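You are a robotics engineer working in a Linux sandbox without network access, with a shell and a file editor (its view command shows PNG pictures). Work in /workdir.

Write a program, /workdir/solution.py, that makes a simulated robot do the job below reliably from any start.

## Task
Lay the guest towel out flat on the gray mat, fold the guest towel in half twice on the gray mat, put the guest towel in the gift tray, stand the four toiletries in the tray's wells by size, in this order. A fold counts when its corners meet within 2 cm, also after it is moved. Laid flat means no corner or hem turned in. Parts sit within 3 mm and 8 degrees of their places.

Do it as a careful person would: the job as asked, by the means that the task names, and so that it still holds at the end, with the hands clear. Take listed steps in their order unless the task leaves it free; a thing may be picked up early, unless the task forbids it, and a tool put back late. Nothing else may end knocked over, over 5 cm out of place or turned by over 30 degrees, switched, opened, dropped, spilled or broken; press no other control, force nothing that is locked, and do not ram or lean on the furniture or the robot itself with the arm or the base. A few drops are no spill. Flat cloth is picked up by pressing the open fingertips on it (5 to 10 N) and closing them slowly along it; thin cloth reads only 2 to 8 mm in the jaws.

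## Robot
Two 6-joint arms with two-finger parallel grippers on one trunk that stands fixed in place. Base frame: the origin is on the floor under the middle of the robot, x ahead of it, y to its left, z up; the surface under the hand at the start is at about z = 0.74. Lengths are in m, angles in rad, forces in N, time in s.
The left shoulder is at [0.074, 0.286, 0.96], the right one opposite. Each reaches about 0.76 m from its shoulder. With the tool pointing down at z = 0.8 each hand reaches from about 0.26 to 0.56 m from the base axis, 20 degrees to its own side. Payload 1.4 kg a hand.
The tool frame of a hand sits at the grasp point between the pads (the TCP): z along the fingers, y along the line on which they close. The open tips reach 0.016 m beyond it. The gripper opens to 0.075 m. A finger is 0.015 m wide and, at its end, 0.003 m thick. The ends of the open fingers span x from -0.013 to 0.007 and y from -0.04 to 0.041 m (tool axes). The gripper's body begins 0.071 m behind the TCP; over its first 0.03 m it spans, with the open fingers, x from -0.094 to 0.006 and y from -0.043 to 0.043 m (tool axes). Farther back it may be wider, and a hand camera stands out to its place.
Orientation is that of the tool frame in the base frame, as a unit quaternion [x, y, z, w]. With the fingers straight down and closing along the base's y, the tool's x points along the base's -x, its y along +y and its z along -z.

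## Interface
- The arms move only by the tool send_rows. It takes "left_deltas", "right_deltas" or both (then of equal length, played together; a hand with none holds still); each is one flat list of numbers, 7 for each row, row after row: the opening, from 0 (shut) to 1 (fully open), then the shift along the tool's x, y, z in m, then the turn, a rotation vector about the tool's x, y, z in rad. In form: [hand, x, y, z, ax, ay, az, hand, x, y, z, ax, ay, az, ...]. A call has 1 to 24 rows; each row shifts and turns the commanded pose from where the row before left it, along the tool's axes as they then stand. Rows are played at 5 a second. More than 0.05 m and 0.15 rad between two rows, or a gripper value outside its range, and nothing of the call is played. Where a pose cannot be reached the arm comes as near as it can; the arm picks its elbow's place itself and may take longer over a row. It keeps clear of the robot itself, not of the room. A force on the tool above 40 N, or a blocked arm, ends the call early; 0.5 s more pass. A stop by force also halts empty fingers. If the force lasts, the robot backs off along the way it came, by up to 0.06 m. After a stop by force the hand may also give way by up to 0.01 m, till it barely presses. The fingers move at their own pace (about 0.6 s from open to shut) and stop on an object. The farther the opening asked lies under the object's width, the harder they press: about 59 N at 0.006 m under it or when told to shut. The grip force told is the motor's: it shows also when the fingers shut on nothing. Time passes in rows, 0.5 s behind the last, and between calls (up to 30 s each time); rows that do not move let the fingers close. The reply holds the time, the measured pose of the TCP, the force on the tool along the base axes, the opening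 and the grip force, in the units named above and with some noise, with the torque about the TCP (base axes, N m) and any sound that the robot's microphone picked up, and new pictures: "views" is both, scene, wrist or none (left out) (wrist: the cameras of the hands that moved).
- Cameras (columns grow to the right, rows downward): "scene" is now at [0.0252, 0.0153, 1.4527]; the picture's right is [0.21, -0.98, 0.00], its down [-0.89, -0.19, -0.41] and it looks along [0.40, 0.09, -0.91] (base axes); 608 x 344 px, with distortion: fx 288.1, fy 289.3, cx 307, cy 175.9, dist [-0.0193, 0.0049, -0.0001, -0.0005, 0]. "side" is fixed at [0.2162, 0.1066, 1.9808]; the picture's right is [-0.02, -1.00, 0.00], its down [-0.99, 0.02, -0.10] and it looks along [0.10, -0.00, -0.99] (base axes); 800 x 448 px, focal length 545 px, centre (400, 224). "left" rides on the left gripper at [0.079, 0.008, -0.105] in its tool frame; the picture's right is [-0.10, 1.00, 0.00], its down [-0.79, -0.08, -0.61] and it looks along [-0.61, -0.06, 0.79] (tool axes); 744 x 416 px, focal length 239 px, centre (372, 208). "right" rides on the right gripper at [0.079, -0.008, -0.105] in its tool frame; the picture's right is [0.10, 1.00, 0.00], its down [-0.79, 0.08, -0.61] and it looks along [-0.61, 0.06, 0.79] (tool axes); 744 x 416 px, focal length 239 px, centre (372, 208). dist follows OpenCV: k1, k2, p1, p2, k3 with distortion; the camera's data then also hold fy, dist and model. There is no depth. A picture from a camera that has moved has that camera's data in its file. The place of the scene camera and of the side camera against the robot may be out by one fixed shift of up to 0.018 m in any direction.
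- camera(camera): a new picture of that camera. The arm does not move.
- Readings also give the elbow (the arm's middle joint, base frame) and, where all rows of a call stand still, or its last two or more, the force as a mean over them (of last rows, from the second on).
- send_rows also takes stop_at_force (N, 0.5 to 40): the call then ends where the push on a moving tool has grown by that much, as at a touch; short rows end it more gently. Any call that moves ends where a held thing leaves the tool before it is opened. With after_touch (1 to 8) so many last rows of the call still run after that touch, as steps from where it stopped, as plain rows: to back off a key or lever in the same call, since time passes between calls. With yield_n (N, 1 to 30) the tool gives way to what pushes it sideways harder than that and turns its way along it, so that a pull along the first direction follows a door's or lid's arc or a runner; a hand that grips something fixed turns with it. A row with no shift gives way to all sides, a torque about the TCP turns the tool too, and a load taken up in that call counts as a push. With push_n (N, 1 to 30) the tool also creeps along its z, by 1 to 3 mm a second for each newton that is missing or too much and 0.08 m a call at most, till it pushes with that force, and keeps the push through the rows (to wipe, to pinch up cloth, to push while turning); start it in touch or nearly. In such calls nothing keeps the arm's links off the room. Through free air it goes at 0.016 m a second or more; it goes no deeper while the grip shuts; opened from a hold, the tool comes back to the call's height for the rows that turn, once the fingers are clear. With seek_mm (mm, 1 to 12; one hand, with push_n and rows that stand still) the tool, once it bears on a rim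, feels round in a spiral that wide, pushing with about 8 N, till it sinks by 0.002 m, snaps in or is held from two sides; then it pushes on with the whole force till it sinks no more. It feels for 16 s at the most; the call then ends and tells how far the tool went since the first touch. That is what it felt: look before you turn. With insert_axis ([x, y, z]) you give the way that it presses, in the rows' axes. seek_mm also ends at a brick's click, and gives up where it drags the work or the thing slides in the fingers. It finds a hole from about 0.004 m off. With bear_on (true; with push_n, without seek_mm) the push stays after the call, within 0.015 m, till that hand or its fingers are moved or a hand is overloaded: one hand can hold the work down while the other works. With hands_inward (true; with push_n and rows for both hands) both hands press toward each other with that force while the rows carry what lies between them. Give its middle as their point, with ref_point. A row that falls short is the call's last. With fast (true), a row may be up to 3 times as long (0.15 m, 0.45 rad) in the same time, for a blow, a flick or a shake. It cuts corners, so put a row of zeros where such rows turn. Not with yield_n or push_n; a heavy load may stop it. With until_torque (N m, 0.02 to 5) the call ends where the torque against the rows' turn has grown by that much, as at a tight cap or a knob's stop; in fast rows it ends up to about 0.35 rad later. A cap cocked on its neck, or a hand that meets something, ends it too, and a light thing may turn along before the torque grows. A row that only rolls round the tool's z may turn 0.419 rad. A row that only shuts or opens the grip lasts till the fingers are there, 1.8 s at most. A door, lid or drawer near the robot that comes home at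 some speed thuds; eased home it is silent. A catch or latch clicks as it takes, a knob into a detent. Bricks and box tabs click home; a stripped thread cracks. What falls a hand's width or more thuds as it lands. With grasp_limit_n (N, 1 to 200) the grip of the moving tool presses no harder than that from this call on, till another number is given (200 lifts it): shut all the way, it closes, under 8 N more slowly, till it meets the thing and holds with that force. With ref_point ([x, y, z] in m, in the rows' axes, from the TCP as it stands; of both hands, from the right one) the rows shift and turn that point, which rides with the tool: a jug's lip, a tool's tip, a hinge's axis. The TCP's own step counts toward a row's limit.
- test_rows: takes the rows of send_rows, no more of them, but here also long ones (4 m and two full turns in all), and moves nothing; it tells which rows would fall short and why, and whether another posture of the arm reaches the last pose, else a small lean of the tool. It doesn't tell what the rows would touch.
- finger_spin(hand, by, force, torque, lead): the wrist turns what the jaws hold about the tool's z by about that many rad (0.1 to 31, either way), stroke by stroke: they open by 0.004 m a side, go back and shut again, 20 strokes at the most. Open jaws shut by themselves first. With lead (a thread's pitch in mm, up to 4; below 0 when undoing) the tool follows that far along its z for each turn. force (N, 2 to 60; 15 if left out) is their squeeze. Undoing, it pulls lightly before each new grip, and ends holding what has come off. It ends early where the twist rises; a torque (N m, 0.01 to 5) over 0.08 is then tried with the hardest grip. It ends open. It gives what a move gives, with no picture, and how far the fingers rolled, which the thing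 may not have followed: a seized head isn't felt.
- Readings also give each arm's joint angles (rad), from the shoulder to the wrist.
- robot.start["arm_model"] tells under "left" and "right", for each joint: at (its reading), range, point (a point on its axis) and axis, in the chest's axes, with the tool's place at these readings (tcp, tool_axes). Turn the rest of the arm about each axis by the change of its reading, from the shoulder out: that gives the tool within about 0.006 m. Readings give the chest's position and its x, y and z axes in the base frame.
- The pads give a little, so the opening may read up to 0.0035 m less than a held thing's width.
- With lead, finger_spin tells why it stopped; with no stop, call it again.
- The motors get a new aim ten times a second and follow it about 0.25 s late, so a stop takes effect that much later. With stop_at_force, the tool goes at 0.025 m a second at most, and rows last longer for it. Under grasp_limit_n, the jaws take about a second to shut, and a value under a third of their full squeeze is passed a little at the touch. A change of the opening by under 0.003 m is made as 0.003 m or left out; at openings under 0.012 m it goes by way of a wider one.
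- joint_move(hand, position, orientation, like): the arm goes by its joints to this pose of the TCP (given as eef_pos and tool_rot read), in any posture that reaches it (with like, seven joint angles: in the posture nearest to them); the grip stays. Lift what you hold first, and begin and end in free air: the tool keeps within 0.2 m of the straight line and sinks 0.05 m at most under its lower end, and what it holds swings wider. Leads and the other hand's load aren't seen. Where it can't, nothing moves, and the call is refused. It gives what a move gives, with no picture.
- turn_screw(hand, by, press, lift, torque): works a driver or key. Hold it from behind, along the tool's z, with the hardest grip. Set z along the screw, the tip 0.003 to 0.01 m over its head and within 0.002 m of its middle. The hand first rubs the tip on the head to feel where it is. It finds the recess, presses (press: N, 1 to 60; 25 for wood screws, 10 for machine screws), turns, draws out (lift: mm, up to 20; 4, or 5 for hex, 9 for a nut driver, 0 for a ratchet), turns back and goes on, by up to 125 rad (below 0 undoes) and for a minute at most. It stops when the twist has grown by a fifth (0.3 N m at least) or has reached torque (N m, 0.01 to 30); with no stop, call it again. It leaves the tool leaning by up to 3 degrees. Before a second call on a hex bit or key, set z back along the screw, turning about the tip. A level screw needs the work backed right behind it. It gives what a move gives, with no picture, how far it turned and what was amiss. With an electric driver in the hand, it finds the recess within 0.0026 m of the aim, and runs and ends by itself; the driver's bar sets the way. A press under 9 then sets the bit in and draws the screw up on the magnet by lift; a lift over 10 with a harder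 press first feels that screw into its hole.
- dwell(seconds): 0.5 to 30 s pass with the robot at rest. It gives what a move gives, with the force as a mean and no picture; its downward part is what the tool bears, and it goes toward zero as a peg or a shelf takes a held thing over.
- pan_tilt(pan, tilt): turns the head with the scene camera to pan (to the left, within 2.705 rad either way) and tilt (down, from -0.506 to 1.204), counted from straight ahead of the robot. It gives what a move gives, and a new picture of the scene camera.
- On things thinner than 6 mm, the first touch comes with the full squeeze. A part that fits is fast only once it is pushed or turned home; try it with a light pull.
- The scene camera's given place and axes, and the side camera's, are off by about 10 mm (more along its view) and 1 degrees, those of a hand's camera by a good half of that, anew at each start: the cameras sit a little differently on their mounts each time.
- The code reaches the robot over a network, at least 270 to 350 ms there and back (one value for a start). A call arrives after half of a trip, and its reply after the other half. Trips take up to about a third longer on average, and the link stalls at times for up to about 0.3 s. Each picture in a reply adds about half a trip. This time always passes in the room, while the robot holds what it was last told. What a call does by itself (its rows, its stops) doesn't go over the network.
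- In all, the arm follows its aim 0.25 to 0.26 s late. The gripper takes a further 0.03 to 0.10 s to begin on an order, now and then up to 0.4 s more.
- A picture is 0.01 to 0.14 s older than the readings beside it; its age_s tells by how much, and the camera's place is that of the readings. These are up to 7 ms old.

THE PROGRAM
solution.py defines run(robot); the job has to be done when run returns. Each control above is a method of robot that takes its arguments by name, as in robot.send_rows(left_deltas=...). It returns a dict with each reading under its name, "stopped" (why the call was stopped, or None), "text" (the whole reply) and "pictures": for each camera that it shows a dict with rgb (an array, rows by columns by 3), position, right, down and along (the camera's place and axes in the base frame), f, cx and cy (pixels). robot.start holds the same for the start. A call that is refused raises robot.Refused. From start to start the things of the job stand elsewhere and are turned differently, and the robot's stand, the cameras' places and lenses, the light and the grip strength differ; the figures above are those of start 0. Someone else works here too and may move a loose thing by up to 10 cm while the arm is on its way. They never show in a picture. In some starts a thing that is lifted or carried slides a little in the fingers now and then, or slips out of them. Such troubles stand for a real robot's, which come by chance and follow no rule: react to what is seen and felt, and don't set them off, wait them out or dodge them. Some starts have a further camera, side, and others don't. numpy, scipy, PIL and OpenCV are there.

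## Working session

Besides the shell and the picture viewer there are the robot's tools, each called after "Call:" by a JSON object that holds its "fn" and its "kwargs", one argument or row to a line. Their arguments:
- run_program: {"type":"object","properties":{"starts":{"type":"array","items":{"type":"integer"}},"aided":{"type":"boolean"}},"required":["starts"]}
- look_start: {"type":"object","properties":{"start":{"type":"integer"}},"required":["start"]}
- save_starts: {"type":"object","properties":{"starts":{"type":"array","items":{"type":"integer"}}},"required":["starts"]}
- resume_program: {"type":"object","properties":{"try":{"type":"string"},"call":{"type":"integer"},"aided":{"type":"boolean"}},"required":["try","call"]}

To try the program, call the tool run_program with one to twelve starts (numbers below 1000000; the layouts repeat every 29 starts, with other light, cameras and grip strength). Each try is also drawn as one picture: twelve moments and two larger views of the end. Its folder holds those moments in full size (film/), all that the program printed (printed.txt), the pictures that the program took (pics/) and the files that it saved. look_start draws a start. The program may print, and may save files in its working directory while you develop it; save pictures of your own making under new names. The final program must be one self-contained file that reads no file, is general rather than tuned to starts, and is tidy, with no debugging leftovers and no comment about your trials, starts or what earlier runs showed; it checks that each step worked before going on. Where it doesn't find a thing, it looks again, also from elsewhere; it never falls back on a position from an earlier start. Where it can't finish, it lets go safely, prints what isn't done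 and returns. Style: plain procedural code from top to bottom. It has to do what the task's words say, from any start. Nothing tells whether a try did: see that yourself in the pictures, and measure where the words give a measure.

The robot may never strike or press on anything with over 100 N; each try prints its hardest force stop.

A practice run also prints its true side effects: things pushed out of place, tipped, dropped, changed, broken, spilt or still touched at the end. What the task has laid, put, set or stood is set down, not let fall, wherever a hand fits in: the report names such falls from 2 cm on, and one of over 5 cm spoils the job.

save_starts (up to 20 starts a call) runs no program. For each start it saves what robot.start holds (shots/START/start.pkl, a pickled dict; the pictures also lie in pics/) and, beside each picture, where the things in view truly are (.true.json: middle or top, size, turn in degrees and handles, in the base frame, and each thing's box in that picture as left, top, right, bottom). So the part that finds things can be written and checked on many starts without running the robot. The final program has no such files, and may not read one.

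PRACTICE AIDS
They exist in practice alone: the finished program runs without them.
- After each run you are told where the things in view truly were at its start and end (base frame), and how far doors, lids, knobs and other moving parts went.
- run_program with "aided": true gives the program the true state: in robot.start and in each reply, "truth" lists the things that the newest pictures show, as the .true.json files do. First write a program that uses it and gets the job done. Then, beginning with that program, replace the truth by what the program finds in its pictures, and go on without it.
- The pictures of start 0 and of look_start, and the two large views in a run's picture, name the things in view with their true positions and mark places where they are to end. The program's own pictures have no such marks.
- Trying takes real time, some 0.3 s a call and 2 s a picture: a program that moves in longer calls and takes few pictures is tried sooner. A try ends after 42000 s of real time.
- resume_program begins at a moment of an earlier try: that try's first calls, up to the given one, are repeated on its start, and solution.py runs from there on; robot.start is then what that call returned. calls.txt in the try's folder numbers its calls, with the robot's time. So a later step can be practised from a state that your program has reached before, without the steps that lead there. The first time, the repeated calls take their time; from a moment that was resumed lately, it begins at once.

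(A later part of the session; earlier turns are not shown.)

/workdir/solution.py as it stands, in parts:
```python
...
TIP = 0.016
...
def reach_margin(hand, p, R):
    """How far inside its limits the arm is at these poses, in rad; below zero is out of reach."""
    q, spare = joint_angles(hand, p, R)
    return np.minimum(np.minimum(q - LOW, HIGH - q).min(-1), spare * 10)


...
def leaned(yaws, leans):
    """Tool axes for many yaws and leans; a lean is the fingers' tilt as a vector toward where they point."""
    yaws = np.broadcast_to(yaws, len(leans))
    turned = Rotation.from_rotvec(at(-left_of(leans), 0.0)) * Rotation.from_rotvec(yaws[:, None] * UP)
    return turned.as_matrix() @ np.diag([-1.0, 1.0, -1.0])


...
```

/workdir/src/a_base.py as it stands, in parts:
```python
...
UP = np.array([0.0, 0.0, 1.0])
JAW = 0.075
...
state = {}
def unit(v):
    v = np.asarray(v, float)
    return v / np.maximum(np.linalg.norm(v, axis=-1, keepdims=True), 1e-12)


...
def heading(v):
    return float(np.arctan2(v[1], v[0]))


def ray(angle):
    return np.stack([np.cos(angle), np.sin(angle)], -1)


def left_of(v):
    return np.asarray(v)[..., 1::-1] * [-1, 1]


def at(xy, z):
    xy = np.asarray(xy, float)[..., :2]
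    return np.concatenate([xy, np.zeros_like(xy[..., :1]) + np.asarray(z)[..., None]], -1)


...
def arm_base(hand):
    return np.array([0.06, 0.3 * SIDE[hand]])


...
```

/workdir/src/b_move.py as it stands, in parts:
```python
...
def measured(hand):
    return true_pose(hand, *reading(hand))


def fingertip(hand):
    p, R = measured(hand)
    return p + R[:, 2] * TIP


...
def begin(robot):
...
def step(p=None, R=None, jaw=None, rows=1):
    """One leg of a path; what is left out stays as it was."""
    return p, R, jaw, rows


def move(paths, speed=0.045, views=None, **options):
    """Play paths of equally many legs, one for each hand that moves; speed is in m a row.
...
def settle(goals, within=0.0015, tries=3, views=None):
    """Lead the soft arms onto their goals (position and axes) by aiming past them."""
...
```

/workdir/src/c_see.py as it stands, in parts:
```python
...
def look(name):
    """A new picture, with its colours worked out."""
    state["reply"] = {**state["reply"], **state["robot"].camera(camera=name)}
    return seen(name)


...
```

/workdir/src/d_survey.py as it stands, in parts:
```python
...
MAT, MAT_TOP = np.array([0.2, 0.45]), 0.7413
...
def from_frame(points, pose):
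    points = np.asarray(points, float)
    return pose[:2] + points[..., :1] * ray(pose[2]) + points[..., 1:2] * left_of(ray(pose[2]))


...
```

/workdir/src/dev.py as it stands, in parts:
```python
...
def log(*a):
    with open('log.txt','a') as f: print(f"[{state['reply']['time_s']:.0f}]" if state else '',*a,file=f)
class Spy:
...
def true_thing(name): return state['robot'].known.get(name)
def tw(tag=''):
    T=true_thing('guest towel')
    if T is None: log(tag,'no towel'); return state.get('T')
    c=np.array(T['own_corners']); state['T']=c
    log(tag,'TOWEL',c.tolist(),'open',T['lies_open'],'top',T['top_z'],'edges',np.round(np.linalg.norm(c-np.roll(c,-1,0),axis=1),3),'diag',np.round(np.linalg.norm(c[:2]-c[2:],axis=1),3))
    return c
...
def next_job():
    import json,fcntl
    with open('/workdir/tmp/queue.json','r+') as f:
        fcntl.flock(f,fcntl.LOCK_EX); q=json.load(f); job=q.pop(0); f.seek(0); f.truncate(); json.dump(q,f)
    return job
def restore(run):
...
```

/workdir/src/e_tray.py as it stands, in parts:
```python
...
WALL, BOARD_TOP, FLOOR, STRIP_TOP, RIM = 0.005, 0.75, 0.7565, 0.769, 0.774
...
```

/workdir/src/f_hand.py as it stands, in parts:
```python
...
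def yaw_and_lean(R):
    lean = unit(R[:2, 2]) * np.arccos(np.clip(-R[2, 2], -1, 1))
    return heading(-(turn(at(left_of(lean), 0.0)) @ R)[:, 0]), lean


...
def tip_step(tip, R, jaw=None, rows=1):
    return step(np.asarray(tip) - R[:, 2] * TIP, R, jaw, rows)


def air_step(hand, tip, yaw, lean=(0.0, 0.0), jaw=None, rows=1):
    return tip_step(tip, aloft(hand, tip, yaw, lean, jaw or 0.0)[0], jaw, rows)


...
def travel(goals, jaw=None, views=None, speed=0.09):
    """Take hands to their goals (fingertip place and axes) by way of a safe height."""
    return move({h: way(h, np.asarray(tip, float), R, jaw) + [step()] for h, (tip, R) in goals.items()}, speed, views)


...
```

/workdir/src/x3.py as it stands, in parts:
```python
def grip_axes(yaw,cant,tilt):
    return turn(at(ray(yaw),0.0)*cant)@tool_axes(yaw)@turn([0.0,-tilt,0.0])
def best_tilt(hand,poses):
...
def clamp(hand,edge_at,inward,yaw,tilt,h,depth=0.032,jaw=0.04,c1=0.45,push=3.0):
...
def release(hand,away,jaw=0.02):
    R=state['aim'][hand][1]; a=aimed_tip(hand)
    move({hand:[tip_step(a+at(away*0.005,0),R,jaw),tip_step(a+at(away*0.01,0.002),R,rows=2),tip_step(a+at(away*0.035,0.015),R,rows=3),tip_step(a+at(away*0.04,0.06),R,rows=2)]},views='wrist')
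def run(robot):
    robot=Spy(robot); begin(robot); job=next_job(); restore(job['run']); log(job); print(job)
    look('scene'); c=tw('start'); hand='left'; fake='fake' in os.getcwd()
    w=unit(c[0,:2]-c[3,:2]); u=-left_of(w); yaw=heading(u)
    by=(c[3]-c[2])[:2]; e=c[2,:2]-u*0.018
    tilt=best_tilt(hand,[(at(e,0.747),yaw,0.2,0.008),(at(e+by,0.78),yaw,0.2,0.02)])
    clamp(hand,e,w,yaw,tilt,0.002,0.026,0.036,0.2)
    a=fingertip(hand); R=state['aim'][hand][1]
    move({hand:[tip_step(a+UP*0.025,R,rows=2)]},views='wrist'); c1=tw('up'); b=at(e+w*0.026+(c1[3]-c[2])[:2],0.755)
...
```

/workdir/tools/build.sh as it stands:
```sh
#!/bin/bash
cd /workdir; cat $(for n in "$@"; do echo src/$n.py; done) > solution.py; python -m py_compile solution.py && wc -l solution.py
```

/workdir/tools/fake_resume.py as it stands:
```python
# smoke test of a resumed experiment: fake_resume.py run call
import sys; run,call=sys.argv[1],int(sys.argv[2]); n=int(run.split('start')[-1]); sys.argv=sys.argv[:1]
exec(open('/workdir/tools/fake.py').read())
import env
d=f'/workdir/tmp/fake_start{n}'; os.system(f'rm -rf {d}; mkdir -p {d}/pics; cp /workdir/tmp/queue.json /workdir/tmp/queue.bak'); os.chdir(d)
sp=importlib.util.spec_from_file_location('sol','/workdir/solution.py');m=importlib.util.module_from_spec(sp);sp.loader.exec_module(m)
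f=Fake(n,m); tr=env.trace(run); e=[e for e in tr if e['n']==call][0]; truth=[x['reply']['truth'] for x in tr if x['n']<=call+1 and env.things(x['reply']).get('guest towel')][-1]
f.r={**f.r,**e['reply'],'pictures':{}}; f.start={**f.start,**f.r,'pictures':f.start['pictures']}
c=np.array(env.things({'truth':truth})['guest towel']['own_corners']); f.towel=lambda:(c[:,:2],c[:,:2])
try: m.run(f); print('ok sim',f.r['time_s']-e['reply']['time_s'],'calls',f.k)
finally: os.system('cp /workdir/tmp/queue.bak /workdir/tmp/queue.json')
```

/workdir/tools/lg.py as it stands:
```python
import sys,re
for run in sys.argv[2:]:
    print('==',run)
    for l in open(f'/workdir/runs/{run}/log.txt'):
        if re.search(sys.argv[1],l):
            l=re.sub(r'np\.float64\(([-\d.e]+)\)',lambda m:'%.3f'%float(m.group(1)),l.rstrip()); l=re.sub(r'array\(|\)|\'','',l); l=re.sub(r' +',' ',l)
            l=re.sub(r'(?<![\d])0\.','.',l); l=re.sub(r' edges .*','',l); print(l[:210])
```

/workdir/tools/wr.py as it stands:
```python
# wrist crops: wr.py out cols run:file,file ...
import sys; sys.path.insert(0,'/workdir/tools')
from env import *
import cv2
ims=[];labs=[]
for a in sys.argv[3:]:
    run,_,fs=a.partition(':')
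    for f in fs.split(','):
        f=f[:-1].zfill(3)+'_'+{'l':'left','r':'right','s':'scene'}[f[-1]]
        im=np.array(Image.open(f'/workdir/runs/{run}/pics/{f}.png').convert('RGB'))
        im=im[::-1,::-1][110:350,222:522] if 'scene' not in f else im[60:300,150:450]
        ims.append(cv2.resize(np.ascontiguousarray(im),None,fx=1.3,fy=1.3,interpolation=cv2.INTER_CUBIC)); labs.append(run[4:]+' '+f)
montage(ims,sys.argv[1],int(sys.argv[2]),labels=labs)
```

View /workdir/tmp/a.png

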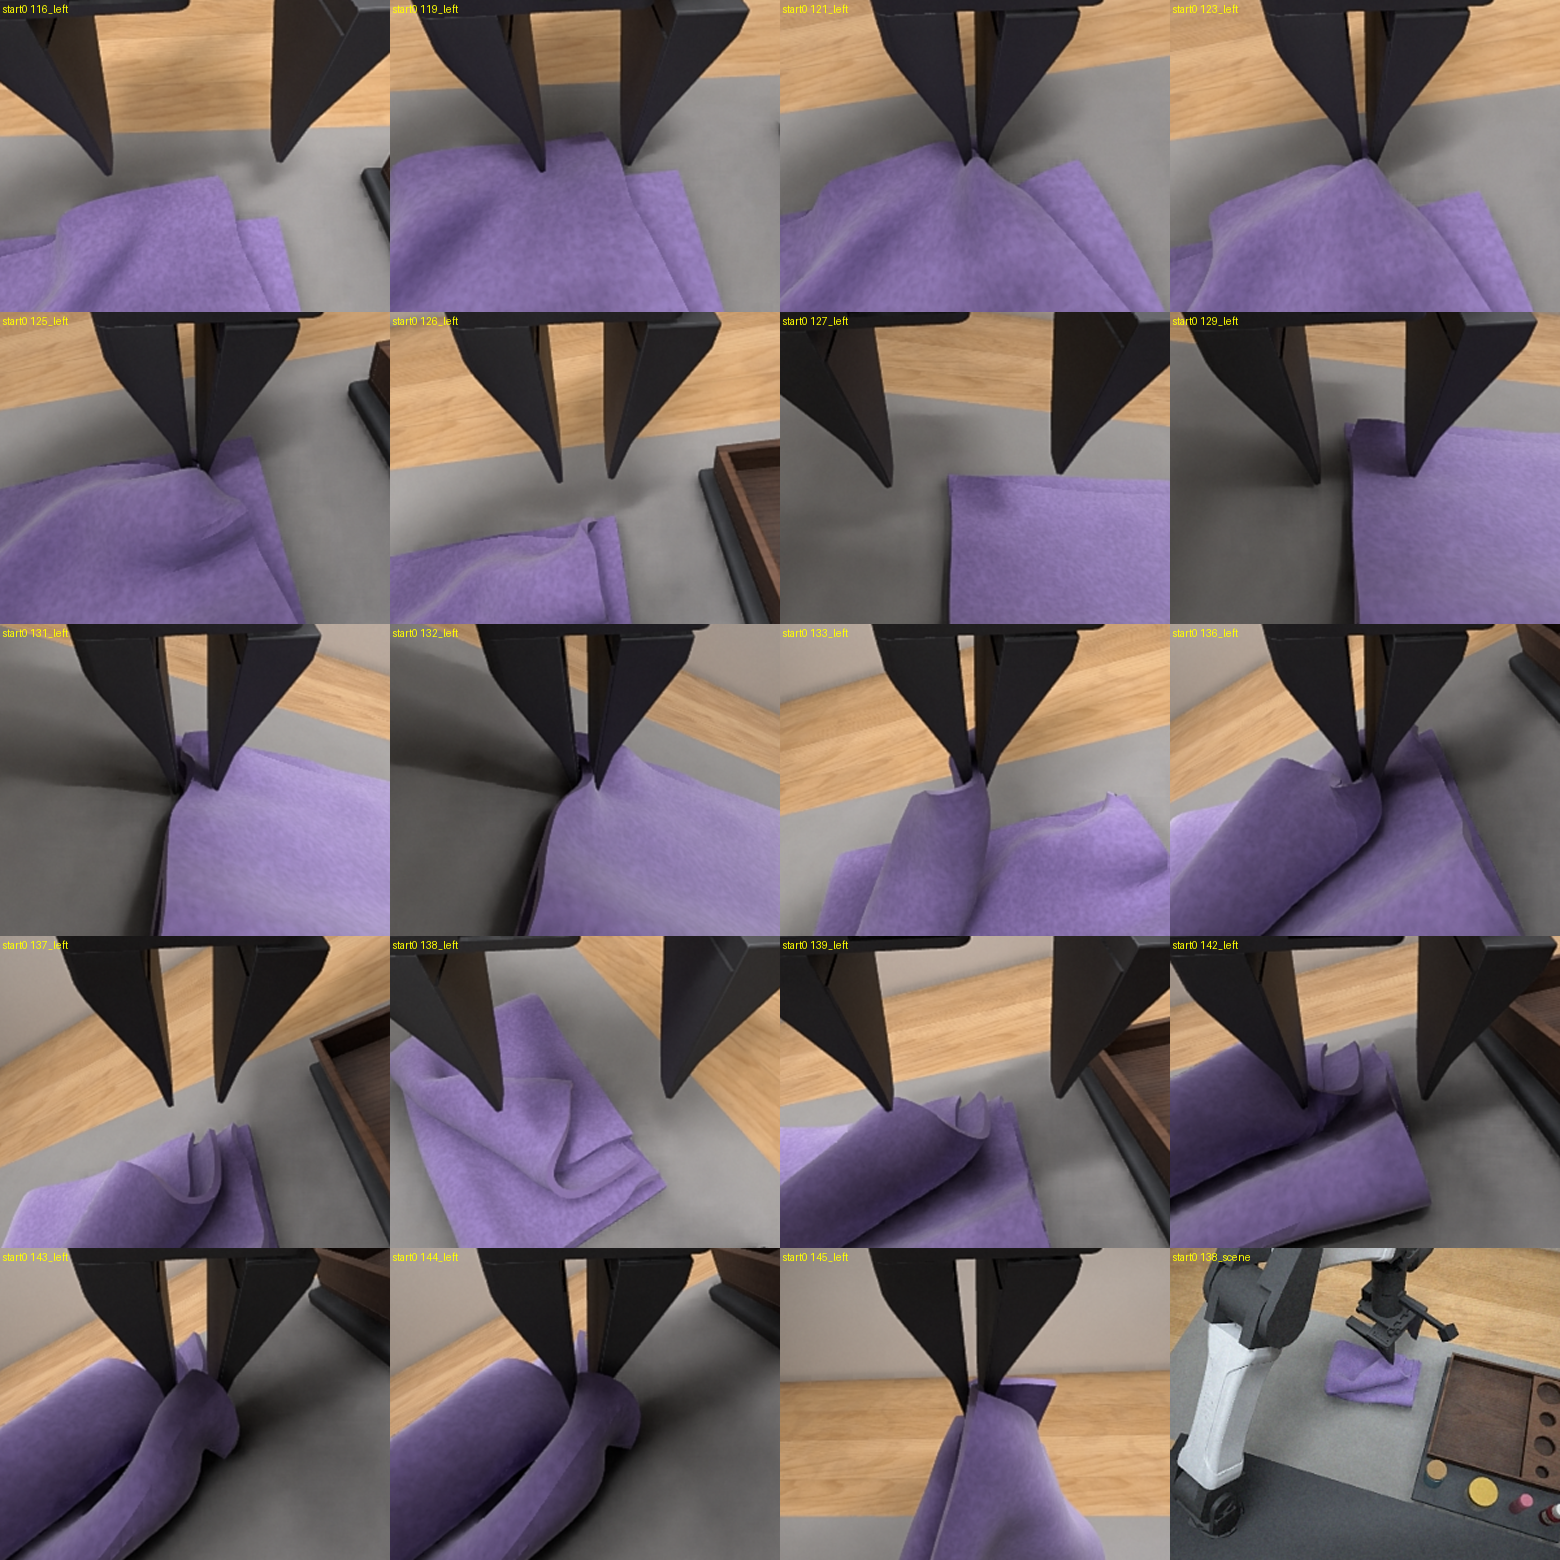

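```bash
cd /workdir
python - <<'E'
s=open('/workdir/src/x3.py').read()
head=s[:s.index('def run(robot):')]
body='''def nip(hand,spot,yaw,tilt,jaw,push,z=0.748):
    R=grip_axes(yaw,0,tilt); travel({hand:(at(spot,z+0.06),R)},JAW,'wrist')
    tip=at(spot,z+0.018); move({hand:[tip_step(tip,R,jaw,3)]}); settle({hand:tip_step(tip,R)[:2]},0.002,2)
    move({hand:[step(rows=9)]},push_n=push,views='wrist'); log('down',fingertip(hand)-at(spot,MAT_TOP),yaw_and_lean(measured(hand)[1]))
    move({hand:[step(jaw=0.0,rows=6)]},push_n=push,views='wrist'); log('closed',fingertip(hand)-at(spot,MAT_TOP),yaw_and_lean(measured(hand)[1]))
def lay(hand,end,d,L,floor,yaw,tilt,extra=0.045,c=0.5):
    sg=np.sign(-d@left_of(ray(yaw)))
    def pose(s,z,l): return tip_step(at(end+d*(s-L-extra),floor+z),grip_axes(yaw,sg*l,tilt))
    move({hand:[pose(-0.01,L+0.035,0.15),step(rows=3)]},speed=0.04,views='both'); tw('hung')
    move({hand:[pose(0.03,L,0.25),pose(0.085,L-0.045,0.3)]},speed=0.02,views='both'); tw('touched')
    move({hand:[pose(L+extra-0.02,0.028,c),pose(L+extra,0.02,c)]},speed=0.025,views='both'); tw('laid')
def run(robot):
    robot=Spy(robot); begin(robot); job=next_job(); restore(job['run']); log(job); print(job)
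    look('scene'); c=tw('start'); hand='left'; fake='fake' in os.getcwd()
    w=unit(c[0,:2]-c[3,:2]); u=-left_of(w); yaw=heading(u)
    by=(c[3]-c[2])[:2]; e=c[2,:2]-u*0.018
    tilt=best_tilt(hand,[(at(e,0.747),yaw,0.2,0.008),(at(e+by,0.78),yaw,0.2,0.02)])
    clamp(hand,e,w,yaw,tilt,0.002,0.026,0.036,0.2)
    a=fingertip(hand); R=state['aim'][hand][1]
    move({hand:[tip_step(a+UP*0.025,R,rows=2)]},views='wrist'); c1=tw('up'); b=at(e+w*0.024+(c1[3]-c[2])[:2],0.755)
    move({hand:[tip_step(b+UP*0.015,R,rows=3),tip_step(b,grip_axes(yaw,0.55,tilt),rows=2)]},views='wrist'); tw('there')
    release(hand,-w*0.6); c=tw('adjusted')
    mid=c[:,:2].mean(0)-u*0.058
    nip(hand,mid,yaw,0.0,0.06,8.0); a=fingertip(hand)[:2]
    move({hand:[tip_step(at(a,0.83),grip_axes(yaw,0,0))]},speed=0.025,views='both'); tw('half')
    move({hand:[tip_step(at(a,0.95),grip_axes(yaw,0,0))]},speed=0.03,views='both'); c=tw('lifted')
    if c[:,2].max()>0.85: return
    end=a+w*0.12-u*0.02
    lay(hand,end,w,0.162,MAT_TOP,yaw,0.0)
    release(hand,w*0.5,0.045); c=tw('fold2')
    move({hand:[air_step(hand,at(end+w*0.05-u*0.02,0.87),-1.2,jaw=JAW),step(rows=2)]},speed=0.08,views='both'); c=tw('fold2b'); log(true_thing('guest towel'))
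    if fake: c=np.array([at(end-w*0.16+u*0.06,0.75)]*4)
    m=end+w*((c[:,:2].mean(0)-end)@w+0.185)
    t=state['solids']['tray'][0]; centre=from_frame([-0.036,0],t); v=left_of(ray(t[2])); v=-v*np.sign(v@(centre-arm_base(hand)))
    y2=heading(v)-np.pi/2
    tilt=best_tilt(hand,[(at(m-w*0.04,0.75),yaw,-0.45,0.008),(at(centre-v*0.11,0.94),y2,-0.15,0.008),(at(centre+v*0.07,0.78),y2,-0.5,0.04)])
    clamp(hand,m,-w,yaw,tilt,0.011,0.05,0.068,0.4)
    a=fingertip(hand)[:2]
    move({hand:[tip_step(at(a-w*s,z),grip_axes(yaw,-l,tilt)) for s,z,l in((0.005,0.79,0.4),(0.04,0.85,0.3),(0.1,0.91,0.15),(0.12,0.95,0))]},speed=0.03,views='both'); c=tw('lifted')
    lay(hand,centre+v*0.065,v,0.14,FLOOR,y2,tilt,0.035)
    release(hand,v*0.5,0.045); tw('in')
    move({hand:[air_step(hand,at(centre+v*0.08-ray(y2)*0.02,0.88),-1.2,jaw=JAW),step(rows=2)]},speed=0.08,views='both'); c=tw('end'); print(c)
'''
open('/workdir/src/x4.py','w').write(head+body)
E
tools/build.sh a_base b_move c_see d_survey e_tray f_hand g_towel h_cloth dev x4; echo '[{"run":"008_start0"}]' > tmp/queue.json; python tools/fake_resume.py 008_start0 87 2>&1 | tail -20; echo '[{"run":"008_start0"}]' > tmp/queue.json
```

```text
1130 solution.py
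{'run': '008_start0'}
  call 8 left margin -0.119 room 0.015 [0.474 0.093 0.773] [0.6 1.5 0.2 1.6 2.1 0.7]
  call 9 left margin -0.349 room 0.015 [0.476 0.069 0.833] [0.6 1.4 0.2 1.8 2.1 0.8]
  call 21 left margin -0.104 room 0.056 [0.39  0.4   0.814] [-0.3  1.2  0.9  1.6  1.6 -0.2]
  call 22 left margin -0.075 room 0.018 [0.391 0.4   0.776] [-0.3  1.3  0.9  1.6  1.6 -0.2]
  call 23 left margin -0.022 room 0.018 [0.391 0.4   0.776] [-0.3  1.3  0.9  1.6  1.6 -0.2]
  call 24 left margin 0.008 room -0.007 [0.381 0.374 0.754] [-0.3  1.3  1.   1.5  1.4 -0.4]
  call 25 left margin 0.021 room -0.007 [0.382 0.37  0.755] [-0.3  1.3  1.   1.5  1.4 -0.4]
  call 26 left margin -0.626 room 0.017 [0.397 0.245 0.962] [0.1 1.1 0.4 2.2 1.5 0.2]
  call 27 left margin -0.667 room 0.155 [ 0.521 -0.068  0.942] [0.5 0.9 1.  0.9 1.2 2.1]
  call 28 left margin -0.147 room 0.072 [ 0.426 -0.068  0.861] [0.7 0.6 1.9 0.1 1.4 2.2]
  call 29 left margin -0.237 room -0.001 [ 0.334 -0.068  0.786] [ 0.9  0.6  2.3 -0.5  1.6  2.3]
  call 30 left margin -0.273 room -0.013 [ 0.314 -0.068  0.846] [ 0.9  0.4  2.4 -0.3  1.6  2.3]
[[0.455 0.454 0.743]
 [0.447 0.447 0.743]
 [0.521 0.115 0.743]
 [0.495 0.082 0.743]]
ok sim 70.09999999999991 calls 31
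```

```bash
cd /workdir; cat > tmp/t1.py <<'E'
import sys; sys.path.insert(0,'/workdir')
exec(open('/workdir/solution.py').read())
print('min/max forward lean with margin .1; rows z, cols r')
for yaw in (0,np.pi/2):
  print('yaw',yaw)
  print('     ',*[f'{r:9.2f}' for r in np.arange(0.2,0.7,0.05)])
  for z in (0.745,0.8,0.85,0.9,0.93,0.96,1.0,1.05):
    out=[]
    for r in np.arange(0.2,0.7,0.05):
        ts=np.arange(-1.2,1.5,0.02)
        R=leaned(yaw,np.outer(ts,[1,0])); tip=np.array([0.06+r,0.3,z])
        ok=reach_margin('left',tip-R[...,2]*TIP,R)>0.08
        out.append(f'{ts[ok].min():5.2f}{ts[ok].max():4.1f}' if ok.any() else '    -    ')
    print(f'{z:5.3f}',*out)
E
python tmp/t1.py
```

```text
min/max forward lean with margin .1; rows z, cols r
yaw 0
           0.20      0.25      0.30      0.35      0.40      0.45      0.50      0.55      0.60      0.65
0.745 -0.96 0.5 -0.80 0.7 -0.62 0.9 -0.48 1.0 -0.32 1.1 -0.12 1.2  0.08 1.3  0.28 1.4  0.46 1.5  0.66 1.5
0.800 -0.88 0.6 -0.70 0.7 -0.54 0.9 -0.40 1.2 -0.26 1.2 -0.10 1.3  0.10 1.4  0.30 1.5  0.50 1.5  0.68 1.5
0.850 -0.72 0.8 -0.58 0.9 -0.44 1.0 -0.30 1.2 -0.18 1.3 -0.04 1.4  0.16 1.5  0.34 1.5  0.54 1.5  0.72 1.5
0.900 -0.52 1.0 -0.40 1.1 -0.30 1.1 -0.18 1.3 -0.06 1.5  0.06 1.5  0.22 1.5  0.42 1.5  0.60 1.5  0.78 1.5
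0.930 -0.36 1.1 -0.28 1.2 -0.20 1.2 -0.10 1.4  0.00 1.5  0.12 1.5  0.28 1.5  0.46 1.5  0.64 1.5  0.82 1.5
0.960 -0.20 1.1 -0.16 1.3 -0.10 1.3 -0.02 1.5  0.08 1.5  0.18 1.5  0.34 1.5  0.52 1.5  0.68 1.5  0.86 1.5
1.000  0.02 1.2  0.02 1.5  0.06 1.5  0.12 1.5  0.18 1.5  0.28 1.5  0.42 1.5  0.60 1.5  0.76 1.5  0.92 1.5
1.050  0.28 1.4  0.24 1.5  0.24 1.5  0.28 1.5  0.34 1.5  0.42 1.5  0.56 1.5  0.70 1.5  0.86 1.5  1.02 1.5
yaw 1.5707963267948966
           0.20      0.25      0.30      0.35      0.40      0.45      0.50      0.55      0.60      0.65
0.745 -1.00 0.3 -0.84 0.5 -0.70 0.8 -0.56 0.9 -0.42 1.0 -0.28 1.1 -0.08 1.2  0.10 1.3  0.30 1.5  0.52 1.5
0.800 -0.88 0.4 -0.72 0.6 -0.60 0.8 -0.46 1.0 -0.34 1.1 -0.22 1.2 -0.06 1.3  0.14 1.4  0.32 1.5  0.54 1.5
0.850 -0.70 0.6 -0.58 0.7 -0.48 0.9 -0.36 1.1 -0.26 1.2 -0.14 1.3  0.00 1.4  0.18 1.5  0.38 1.5  0.56 1.5
0.900 -0.48 0.9 -0.40 0.9 -0.32 1.0 -0.24 1.2 -0.14 1.3 -0.04 1.4  0.08 1.5  0.24 1.5  0.42 1.5  0.62 1.5
0.930 -0.32 1.1 -0.28 1.0 -0.22 1.1 -0.16 1.2 -0.08 1.4  0.02 1.5  0.12 1.5  0.30 1.5  0.48 1.5  0.66 1.5
0.960 -0.16 1.2 -0.16 1.2 -0.12 1.2 -0.06 1.3  0.00 1.5  0.08 1.5  0.18 1.5  0.34 1.5  0.52 1.5  0.70 1.5
1.000  0.06 1.3  0.02 1.3  0.02 1.3  0.06 1.5  0.10 1.5  0.18 1.5  0.28 1.5  0.42 1.5  0.60 1.5  0.78 1.5
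1.050  0.30 1.4  0.22 1.5  0.20 1.5  0.22 1.5  0.26 1.5  0.30 1.5  0.40 1.5  0.54 1.5  0.70 1.5  0.86 1.5
```

```bash
cd /workdir; python - <<'E'
s=open('/workdir/src/x4.py').read()
s=s.replace("    def pose(s,z,l): return tip_step(at(end+d*(s-L-extra),floor+z),grip_axes(yaw,sg*l,tilt))",
"    def pose(s,z,l): return air_step(hand,at(end+d*(s-L-extra),floor+z),*yaw_and_lean(grip_axes(yaw,sg*l,tilt)))")
s=s.replace("tilt=best_tilt(hand,[(at(e,0.747),yaw,0.2,0.008),(at(e+by,0.78),yaw,0.2,0.02)])","tilt=best_tilt(hand,[(at(e,0.747),yaw,0.2,0.008),(at(e+by,0.78),yaw,0.55,0.02)])")
a=s.index("    mid=c[:,:2]"); b=s.index("    release(hand,v*0.5")
s=s[:a]+'''    mid=c[:,:2].mean(0)-u*0.058; end=mid-w*0.1-u*0.03
    tilt=best_tilt(hand,[(at(mid,0.945),yaw,0,0.008),(at(end+w*0.21,0.94),yaw,0.15,0.008)])
    nip(hand,mid,yaw,tilt,0.06,8.0); a=fingertip(hand)[:2]
    move({hand:[tip_step(at(a,0.83),grip_axes(yaw,0,tilt))]},speed=0.025,views='both'); tw('half')
    move({hand:[tip_step(at(a,0.945),grip_axes(yaw,0,tilt))]},speed=0.03,views='both'); c=tw('lifted')
    if c[:,2].max()>0.85: return
    lay(hand,end,-w,0.162,MAT_TOP,yaw,tilt)
    release(hand,-w*0.5,0.045); c=tw('fold2')
    move({hand:[air_step(hand,at(end+w*0.03-u*0.0,0.87),-1.2,jaw=JAW),step(rows=2)]},speed=0.08,views='both'); c=tw('fold2b'); log(true_thing('guest towel'))
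    if fake: c=np.array([at(end+w*0.16+u*0.06,0.75)]*4)
    m=end+w*((c[:,:2].mean(0)-end)@w-0.185)
    t=state['solids']['tray'][0]; centre=from_frame([-0.036,0],t); v=left_of(ray(t[2])); v=-v*np.sign(v@(centre-arm_base(hand)))
    y2=heading(v)+np.pi/2
    tilt=best_tilt(hand,[(at(m+w*0.04,0.75),yaw,0.45,0.008),(at(centre-v*0.11,0.93),y2,0.4,0.008),(at(centre+v*0.07,0.78),y2,0.5,0.04)])
    clamp(hand,m,w,yaw,tilt,0.011,0.05,0.068,0.4)
    a=fingertip(hand)[:2]
    move({hand:[air_step(hand,at(a+w*s,z),*yaw_and_lean(grip_axes(yaw,l,tilt))) for s,z,l in((0.005,0.79,0.4),(0.04,0.85,0.3),(0.1,0.91,0.15),(0.12,0.95,0))]},speed=0.03,views='both'); c=tw('lifted')
    lay(hand,centre+v*0.065,v,0.14,FLOOR,y2,tilt,0.035)
'''+s[b:]
s=s.replace("centre+v*0.08-ray(y2)*0.02,0.88),-1.2","centre+v*0.06-ray(y2)*0.04,0.88),-1.5")
open('/workdir/src/x4.py','w').write(s)
E
tools/build.sh a_base b_move c_see d_survey e_tray f_hand g_towel h_cloth dev x4; echo '[{"run":"008_start0"}]' > tmp/queue.json; python tools/fake_resume.py 008_start0 87 2>&1 | tail -20; grep tilt tmp/fake_start0/log.txt | tail -3; echo '[{"run":"008_start0"}]' > tmp/queue.json
```

```text
1130 solution.py
{'run': '008_start0'}
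  call 24 left margin 0.93 room -0.0 [0.404 0.182 0.757] [0.5 0.7 1.9 0.4 2.2 0.5]
  call 30 left margin 1.057 room -0.003 [ 0.311 -0.07   0.853] [ 1.1  0.4  1.9  0.2  1.9 -0.6]
[[0.455 0.454 0.743]
 [0.447 0.447 0.743]
 [0.521 0.115 0.743]
 [0.495 0.082 0.743]]
ok sim 69.49999999999994 calls 31
[223] tilt (0.0, np.float64(0.40000000000000113))
[241] tilt (np.float64(-0.01609030185636906), np.float64(7.771561172376096e-16))
[264] tilt (np.float64(-0.14525957131824765), np.float64(0.40000000000000113))
```

Call:
{"fn": "resume_program", "kwargs": {
  "try": "008_start0",
  "call": 87,
  "aided": true
}}

```text
start 0: the program ran to its end; ended at 302 s after 33 calls; force stops 0; side effects: none; picture: runs/014_start0/film.png
truly, at the start (base frame, m): guest towel middle [0.393, 0.382, 0.761], its own corners [[0.353, 0.488, 0.743], [0.325, 0.331, 0.743], [0.294, 0.279, 0.743], [0.407, 0.476, 0.787]], 31% lying open; gray mat top [0.371, 0.19, 0.74], turned -90.0 degrees; gift tray top [0.401, -0.074, 0.755], turned -90.0 degrees; gift tray middle [0.401, -0.11, 0.762], turned -90.0 degrees; hand cream pot middle [0.233, -0.092, 0.774], turned -90.0 degrees; rose oil vial middle [0.233, -0.218, 0.785], turned -90.0 degrees; bath salts tube middle [0.244, -0.005, 0.779], turned 74.0 degrees; balm stick middle [0.233, -0.16, 0.783], turned -90.0 degrees; black prep board middle [0.361, -0.11, 0.745], turned -90.0 degrees
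truly, at the end (base frame, m): guest towel middle [0.408, -0.056, 0.77], its own corners [[0.506, -0.1, 0.778], [0.481, -0.097, 0.781], [0.513, -0.098, 0.771], [0.518, -0.078, 0.779]], 26% lying open; gray mat top [0.371, 0.19, 0.74], turned -90.0 degrees; gift tray top [0.401, -0.074, 0.755], turned -90.0 degrees; gift tray middle [0.401, -0.11, 0.762], turned -90.0 degrees; hand cream pot middle [0.233, -0.092, 0.774], turned -90.0 degrees; rose oil vial middle [0.233, -0.218, 0.785], turned -90.0 degrees; bath salts tube middle [0.244, -0.005, 0.779], turned 74.0 degrees; balm stick middle [0.233, -0.16, 0.783], turned -90.0 degrees; black prep board middle [0.361, -0.11, 0.745], turned -90.0 degrees
{'run': '008_start0'}
[[ 0.506 -0.1    0.778]
 [ 0.481 -0.097  0.781]
 [ 0.513 -0.098  0.771]
 [ 0.518 -0.078  0.779]]
```

```bash
cd /workdir; python tools/lg.py . 014_start0 | cut -c1-230 | tail -52; ls runs/014_start0/pics | tr '\n' ' '
```

```text
 #7 t=236.0 real=85 send_rows {left_deltas: 4, views: wrist} l [.5051, .1293, .7653] F[-7.5, 3.9, 2.9] w.0034 g18.2 [121_left.png]
[236] closed [ .0109 -.002 .0024] (.07531099855923273, [.3986, .2148]
 #8 t=237.4 real=100 send_rows {left_deltas: 2, views: wrist} l [.5094, .1264, .785] F[.7, -1.1, -3.3] w.0034 g17.9 [123_left.png]
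[237] up TOWEL [[.454, .454, .747], [.446, .447, .754], [.527, .133, .765], [.503, .085, .743]] open .5 top .779
 #9 t=239.7 real=123 send_rows {left_deltas: 6, views: wrist} l [.4831, .0913, .7728] F[-6.8, 6.6, 2.4] w.0032 g18.1 [124_left.png]
[240] there TOWEL [[.455, .447, .747], [.447, .439, .754], [.501, .104, .752], [.503, .087, .743]] open .5 top .771
 #10 t=242.5 real=149 send_rows {left_deltas: 8, views: wrist} l [.4816, .0734, .8287] F[3.7, -2.4, -2.5] w.0202 g.0 [125_left.png]
[242] adjusted TOWEL [[.455, .447, .747], [.447, .439, .754], [.506, .083, .754], [.505, .08, .743]] open .51 top .765
[242] tilt (-.012, .000
 #11 t=245.1 real=157 send_rows {left_deltas: 7, fast: True, views: wrist} l [.4199, .2573, .8231] F[-.3, .7, 3.6] w.075 g.1 [126_left.png]
 #12 t=246.6 real=161 send_rows {left_deltas: 3} l [.4198, .2582, .7816] F[-.8, -.8, 2.4] w.0603 g.1 []
 #13 t=249.3 real=176 send_rows {push_n: 8.0, left_deltas: 9, views: wrist} l [.4208, .2585, .7612] F[-.6, -.2, 12.2] w.0603 g.2 [128_left.png]
[249] down [.0018 .0002 .0049] (.11351321575146338, [-.0054, .0008]
 #14 t=253.2 real=223 send_rows {push_n: 8.0, left_deltas: 6, views: wrist} l [.4201, .2564, .7613] F[4.9, -1.5, 10.7] w.0081 g53.9 [130_left.png]
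[253] closed [ .0011 -.0022 .0052] (.11162081529342642, [-.0082, -.0174]
 #15 t=255.0 real=246 send_rows {left_deltas: 4, views: both} l [.4255, .2574, .836] F[1.3, -1.3, -2.8] w.008 g52.6 [131_left.png, 131_scene.png]
[255] half TOWEL [[.466, .398, .747], [.46, .379, .754], [.513, .137, .754], [.512, .134, .743]] open .37 top .847
 #16 t=256.9 real=263 send_rows {left_deltas: 4, views: both} l [.426, .2566, .9497] F[1.2, .5, -4.2] w.008 g52.6 [132_left.png, 132_scene.png]
[257] lifted TOWEL [[.484, .283, .762], [.472, .277, .788], [.51, .248, .779], [.496, .255, .763]] open .1 top .961
 #17 t=259.5 real=284 send_rows {left_deltas: 7, views: both} l [.3758, .3685, .9458] F[7.4, .5, -.1] w.0078 g52.1 [133_left.png, 133_scene.png]
[260] hung TOWEL [[.429, .395, .754], [.417, .388, .783], [.454, .362, .77], [.439, .368, .755]] open .09 top .954
 #18 t=262.1 real=309 send_rows {left_deltas: 7, views: both} l [.3877, .2706, .8699] F[-.4, .4, 2.8] w.0078 g52.3 [134_left.png, 134_scene.png]
[262] touched TOWEL [[.428, .377, .748], [.42, .358, .76], [.457, .33, .745], [.436, .368, .743]] open .17 top .877
 #19 t=264.7 real=337 send_rows {left_deltas: 7, views: both} l [.4074, .1495, .775] F[-5.9, 5.4, 4.8] w.0078 g52.0 [135_left.png, 135_scene.png]
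[265] laid TOWEL [[.431, .342, .748], [.426, .317, .763], [.463, .301, .746], [.438, .338, .743]] open .26 top .793
 #20 t=267.4 real=357 send_rows {left_deltas: 8, views: wrist} l [.4101, .1284, .8267] F[1.8, -.7, -3.7] w.0448 g.1 [136_left.png]
[267] fold2 TOWEL [[.431, .342, .748], [.426, .317, .763], [.463, .301, .746], [.438, .338, .743]] open .29 top .789
 #21 t=269.8 real=363 send_rows {left_deltas: 7, fast: True, views: both} l [.3986, .1867, .8809] F[7.3, -2.9, -.3] w.0748 g.1 [137_left.png, 137_scene.png]
[270] fold2b TOWEL [[.431, .342, .748], [.426, .317, .763], [.463, .301, .746], [.438, .338, .743]] open .29 top .789
[270] {name: guest towel, centre: [.393, .232, .753], corners: [[.316, .309, .782], [.349, .134, .754], [.471, .158, .76], [.438, .338, .743]], top_z: .789, own_corners: [[.431, .342, .748], [.426, .317, .763],
[270] tilt (-.145, .400
 #22 t=273.3 real=372 send_rows {left_deltas: 11, fast: True, views: wrist} l [.3947, .1527, .8106] F[-.8, -.1, 2.7] w.0748 g.1 [138_left.png]
 #23 t=274.9 real=377 send_rows {left_deltas: 3} l [.3962, .152, .7721] F[-.7, -.7, 4.3] w.0678 g.6 []
 #24 t=275.9 real=387 send_rows {left_deltas: 1} l [.3958, .1494, .7742] F[4.3, -2.8, -3.9] w.0678 g.2 []
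 #25 t=278.4 real=409 send_rows {push_n: 3.0, left_deltas: 8, views: wrist} l [.3981, .1506, .7709] F[-3.3, 1.5, 3.4] w.0678 g.5 [141_left.png]
[278] down [.0026 .0019 .0056]
 #26 t=282.8 real=447 send_rows {left_deltas: 14, views: wrist} l [.4033, .1698, .7696] F[3.3, -4.9, 1.9] w.0176 g19.0 [142_left.png]
[283] closing [ .0101 -.0002 .0035] (.03436230784001618, [.3853, .4145]
 #27 t=284.6 real=467 send_rows {left_deltas: 4, views: wrist} l [.4033, .1737, .7703] F[1.8, -2.5, 2.3] w.009 g49.3 [143_left.png]
[285] closed [ .0106 -.0007 .0042] (.03639147424082926, [.3851, .4185]
 #28 t=287.6 real=505 send_rows {left_deltas: 10, views: both} l [.3922, .3063, .9616] F[-.5, -.3, -3.5] w.0083 g45.5 [145_left.png, 145_scene.png]
[288] lifted TOWEL [[.429, .338, .784], [.428, .336, .816], [.447, .317, .774], [.43, .326, .77]] open .1 top .977
 #29 t=292.2 real=552 send_rows {left_deltas: 17, views: both} l [.5198, -.069, .951] F[3.0, -2.3, 2.1] w.0083 g45.9 [146_left.png, 146_scene.png]
[292] hung TOWEL [[.552, -.114, .775], [.554, -.11, .806], [.532, -.108, .753], [.541, -.094, .753]] open .1 top .962
 #30 t=294.8 real=581 send_rows {left_deltas: 7, views: both} l [.4199, -.066, .8629] F[6.3, -7.3, -1.6] w.0083 g45.2 [147_left.png, 147_scene.png]
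[295] touched TOWEL [[.552, -.108, .782], [.528, -.105, .796], [.551, -.106, .757], [.563, -.09, .763]] open .22 top .874
 #31 t=297.0 real=609 send_rows {left_deltas: 5, views: both} l [.3359, -.0662, .7924] F[3.8, -5.0, -1.9] w.0083 g45.9 [148_left.png, 148_scene.png]
[297] laid TOWEL [[.506, -.099, .779], [.481, -.097, .781], [.513, -.098, .771], [.518, -.078, .779]] open .25 top .809
 #32 t=299.7 real=635 send_rows {left_deltas: 8, views: wrist} l [.3131, -.0747, .8526] F[-.1, .5, -3.2] w.0454 g.0 [149_left.png]
[300] in TOWEL [[.506, -.1, .778], [.481, -.097, .781], [.513, -.098, .771], [.518, -.078, .779]] open .26 top .809
 #33 t=301.6 real=640 send_rows {left_deltas: 4, fast: True, views: both} l [.3465, -.0377, .9009] F[-6.8, 9.5, -2.7] w.075 g.1 [150_left.png, 150_scene.png]
[302] end TOWEL [[.506, -.1, .778], [.481, -.097, .781], [.513, -.098, .771], [.518, -.078, .779]] open .26 top .809
115_scene.json 115_scene.png 116_left.json 116_left.png 119_left.json 119_left.png 120_left.json 120_left.png 121_left.json 121_left.png 123_left.json 123_left.png 124_left.json 124_left.png 125_left.json 125_left.png 126_left.json 126_left.png 128_left.json 128_left.png 130_left.json 130_left.png 131_left.json 131_left.png 131_scene.json 131_scene.png 132_left.json 132_left.png 132_scene.json 132_scene.png 133_left.json 133_left.png 133_scene.json 133_scene.png 134_left.json 134_left.png 134_scene.json 134_scene.png 135_left.json 135_left.png 135_scene.json 135_scene.png 136_left.json 136_left.png 137_left.json 137_left.png 137_scene.json 137_scene.png 138_left.json 138_left.png 141_left.json 141_left.png 142_left.json 142_left.png 143_left.json 143_left.png 145_left.json 145_left.png 145_scene.json 145_scene.png 146_left.json 146_left.png 146_scene.json 146_scene.png 147_left.json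 147_left.png 147_scene.json 147_scene.png 148_left.json 148_left.png 148_scene.json 148_scene.png 149_left.json 149_left.png 150_left.json 150_left.png 150_scene.json 150_scene.png 
```

```bash
cd /workdir; python tools/wr.py tmp/a.png 4 014_start0:125l,128l,130l,131l,131s,132s,133s,134s,135s,135l,137s,137l,141l,143l,145s,146s,147s,148s,150s,150l
```

```text
(no output)
```

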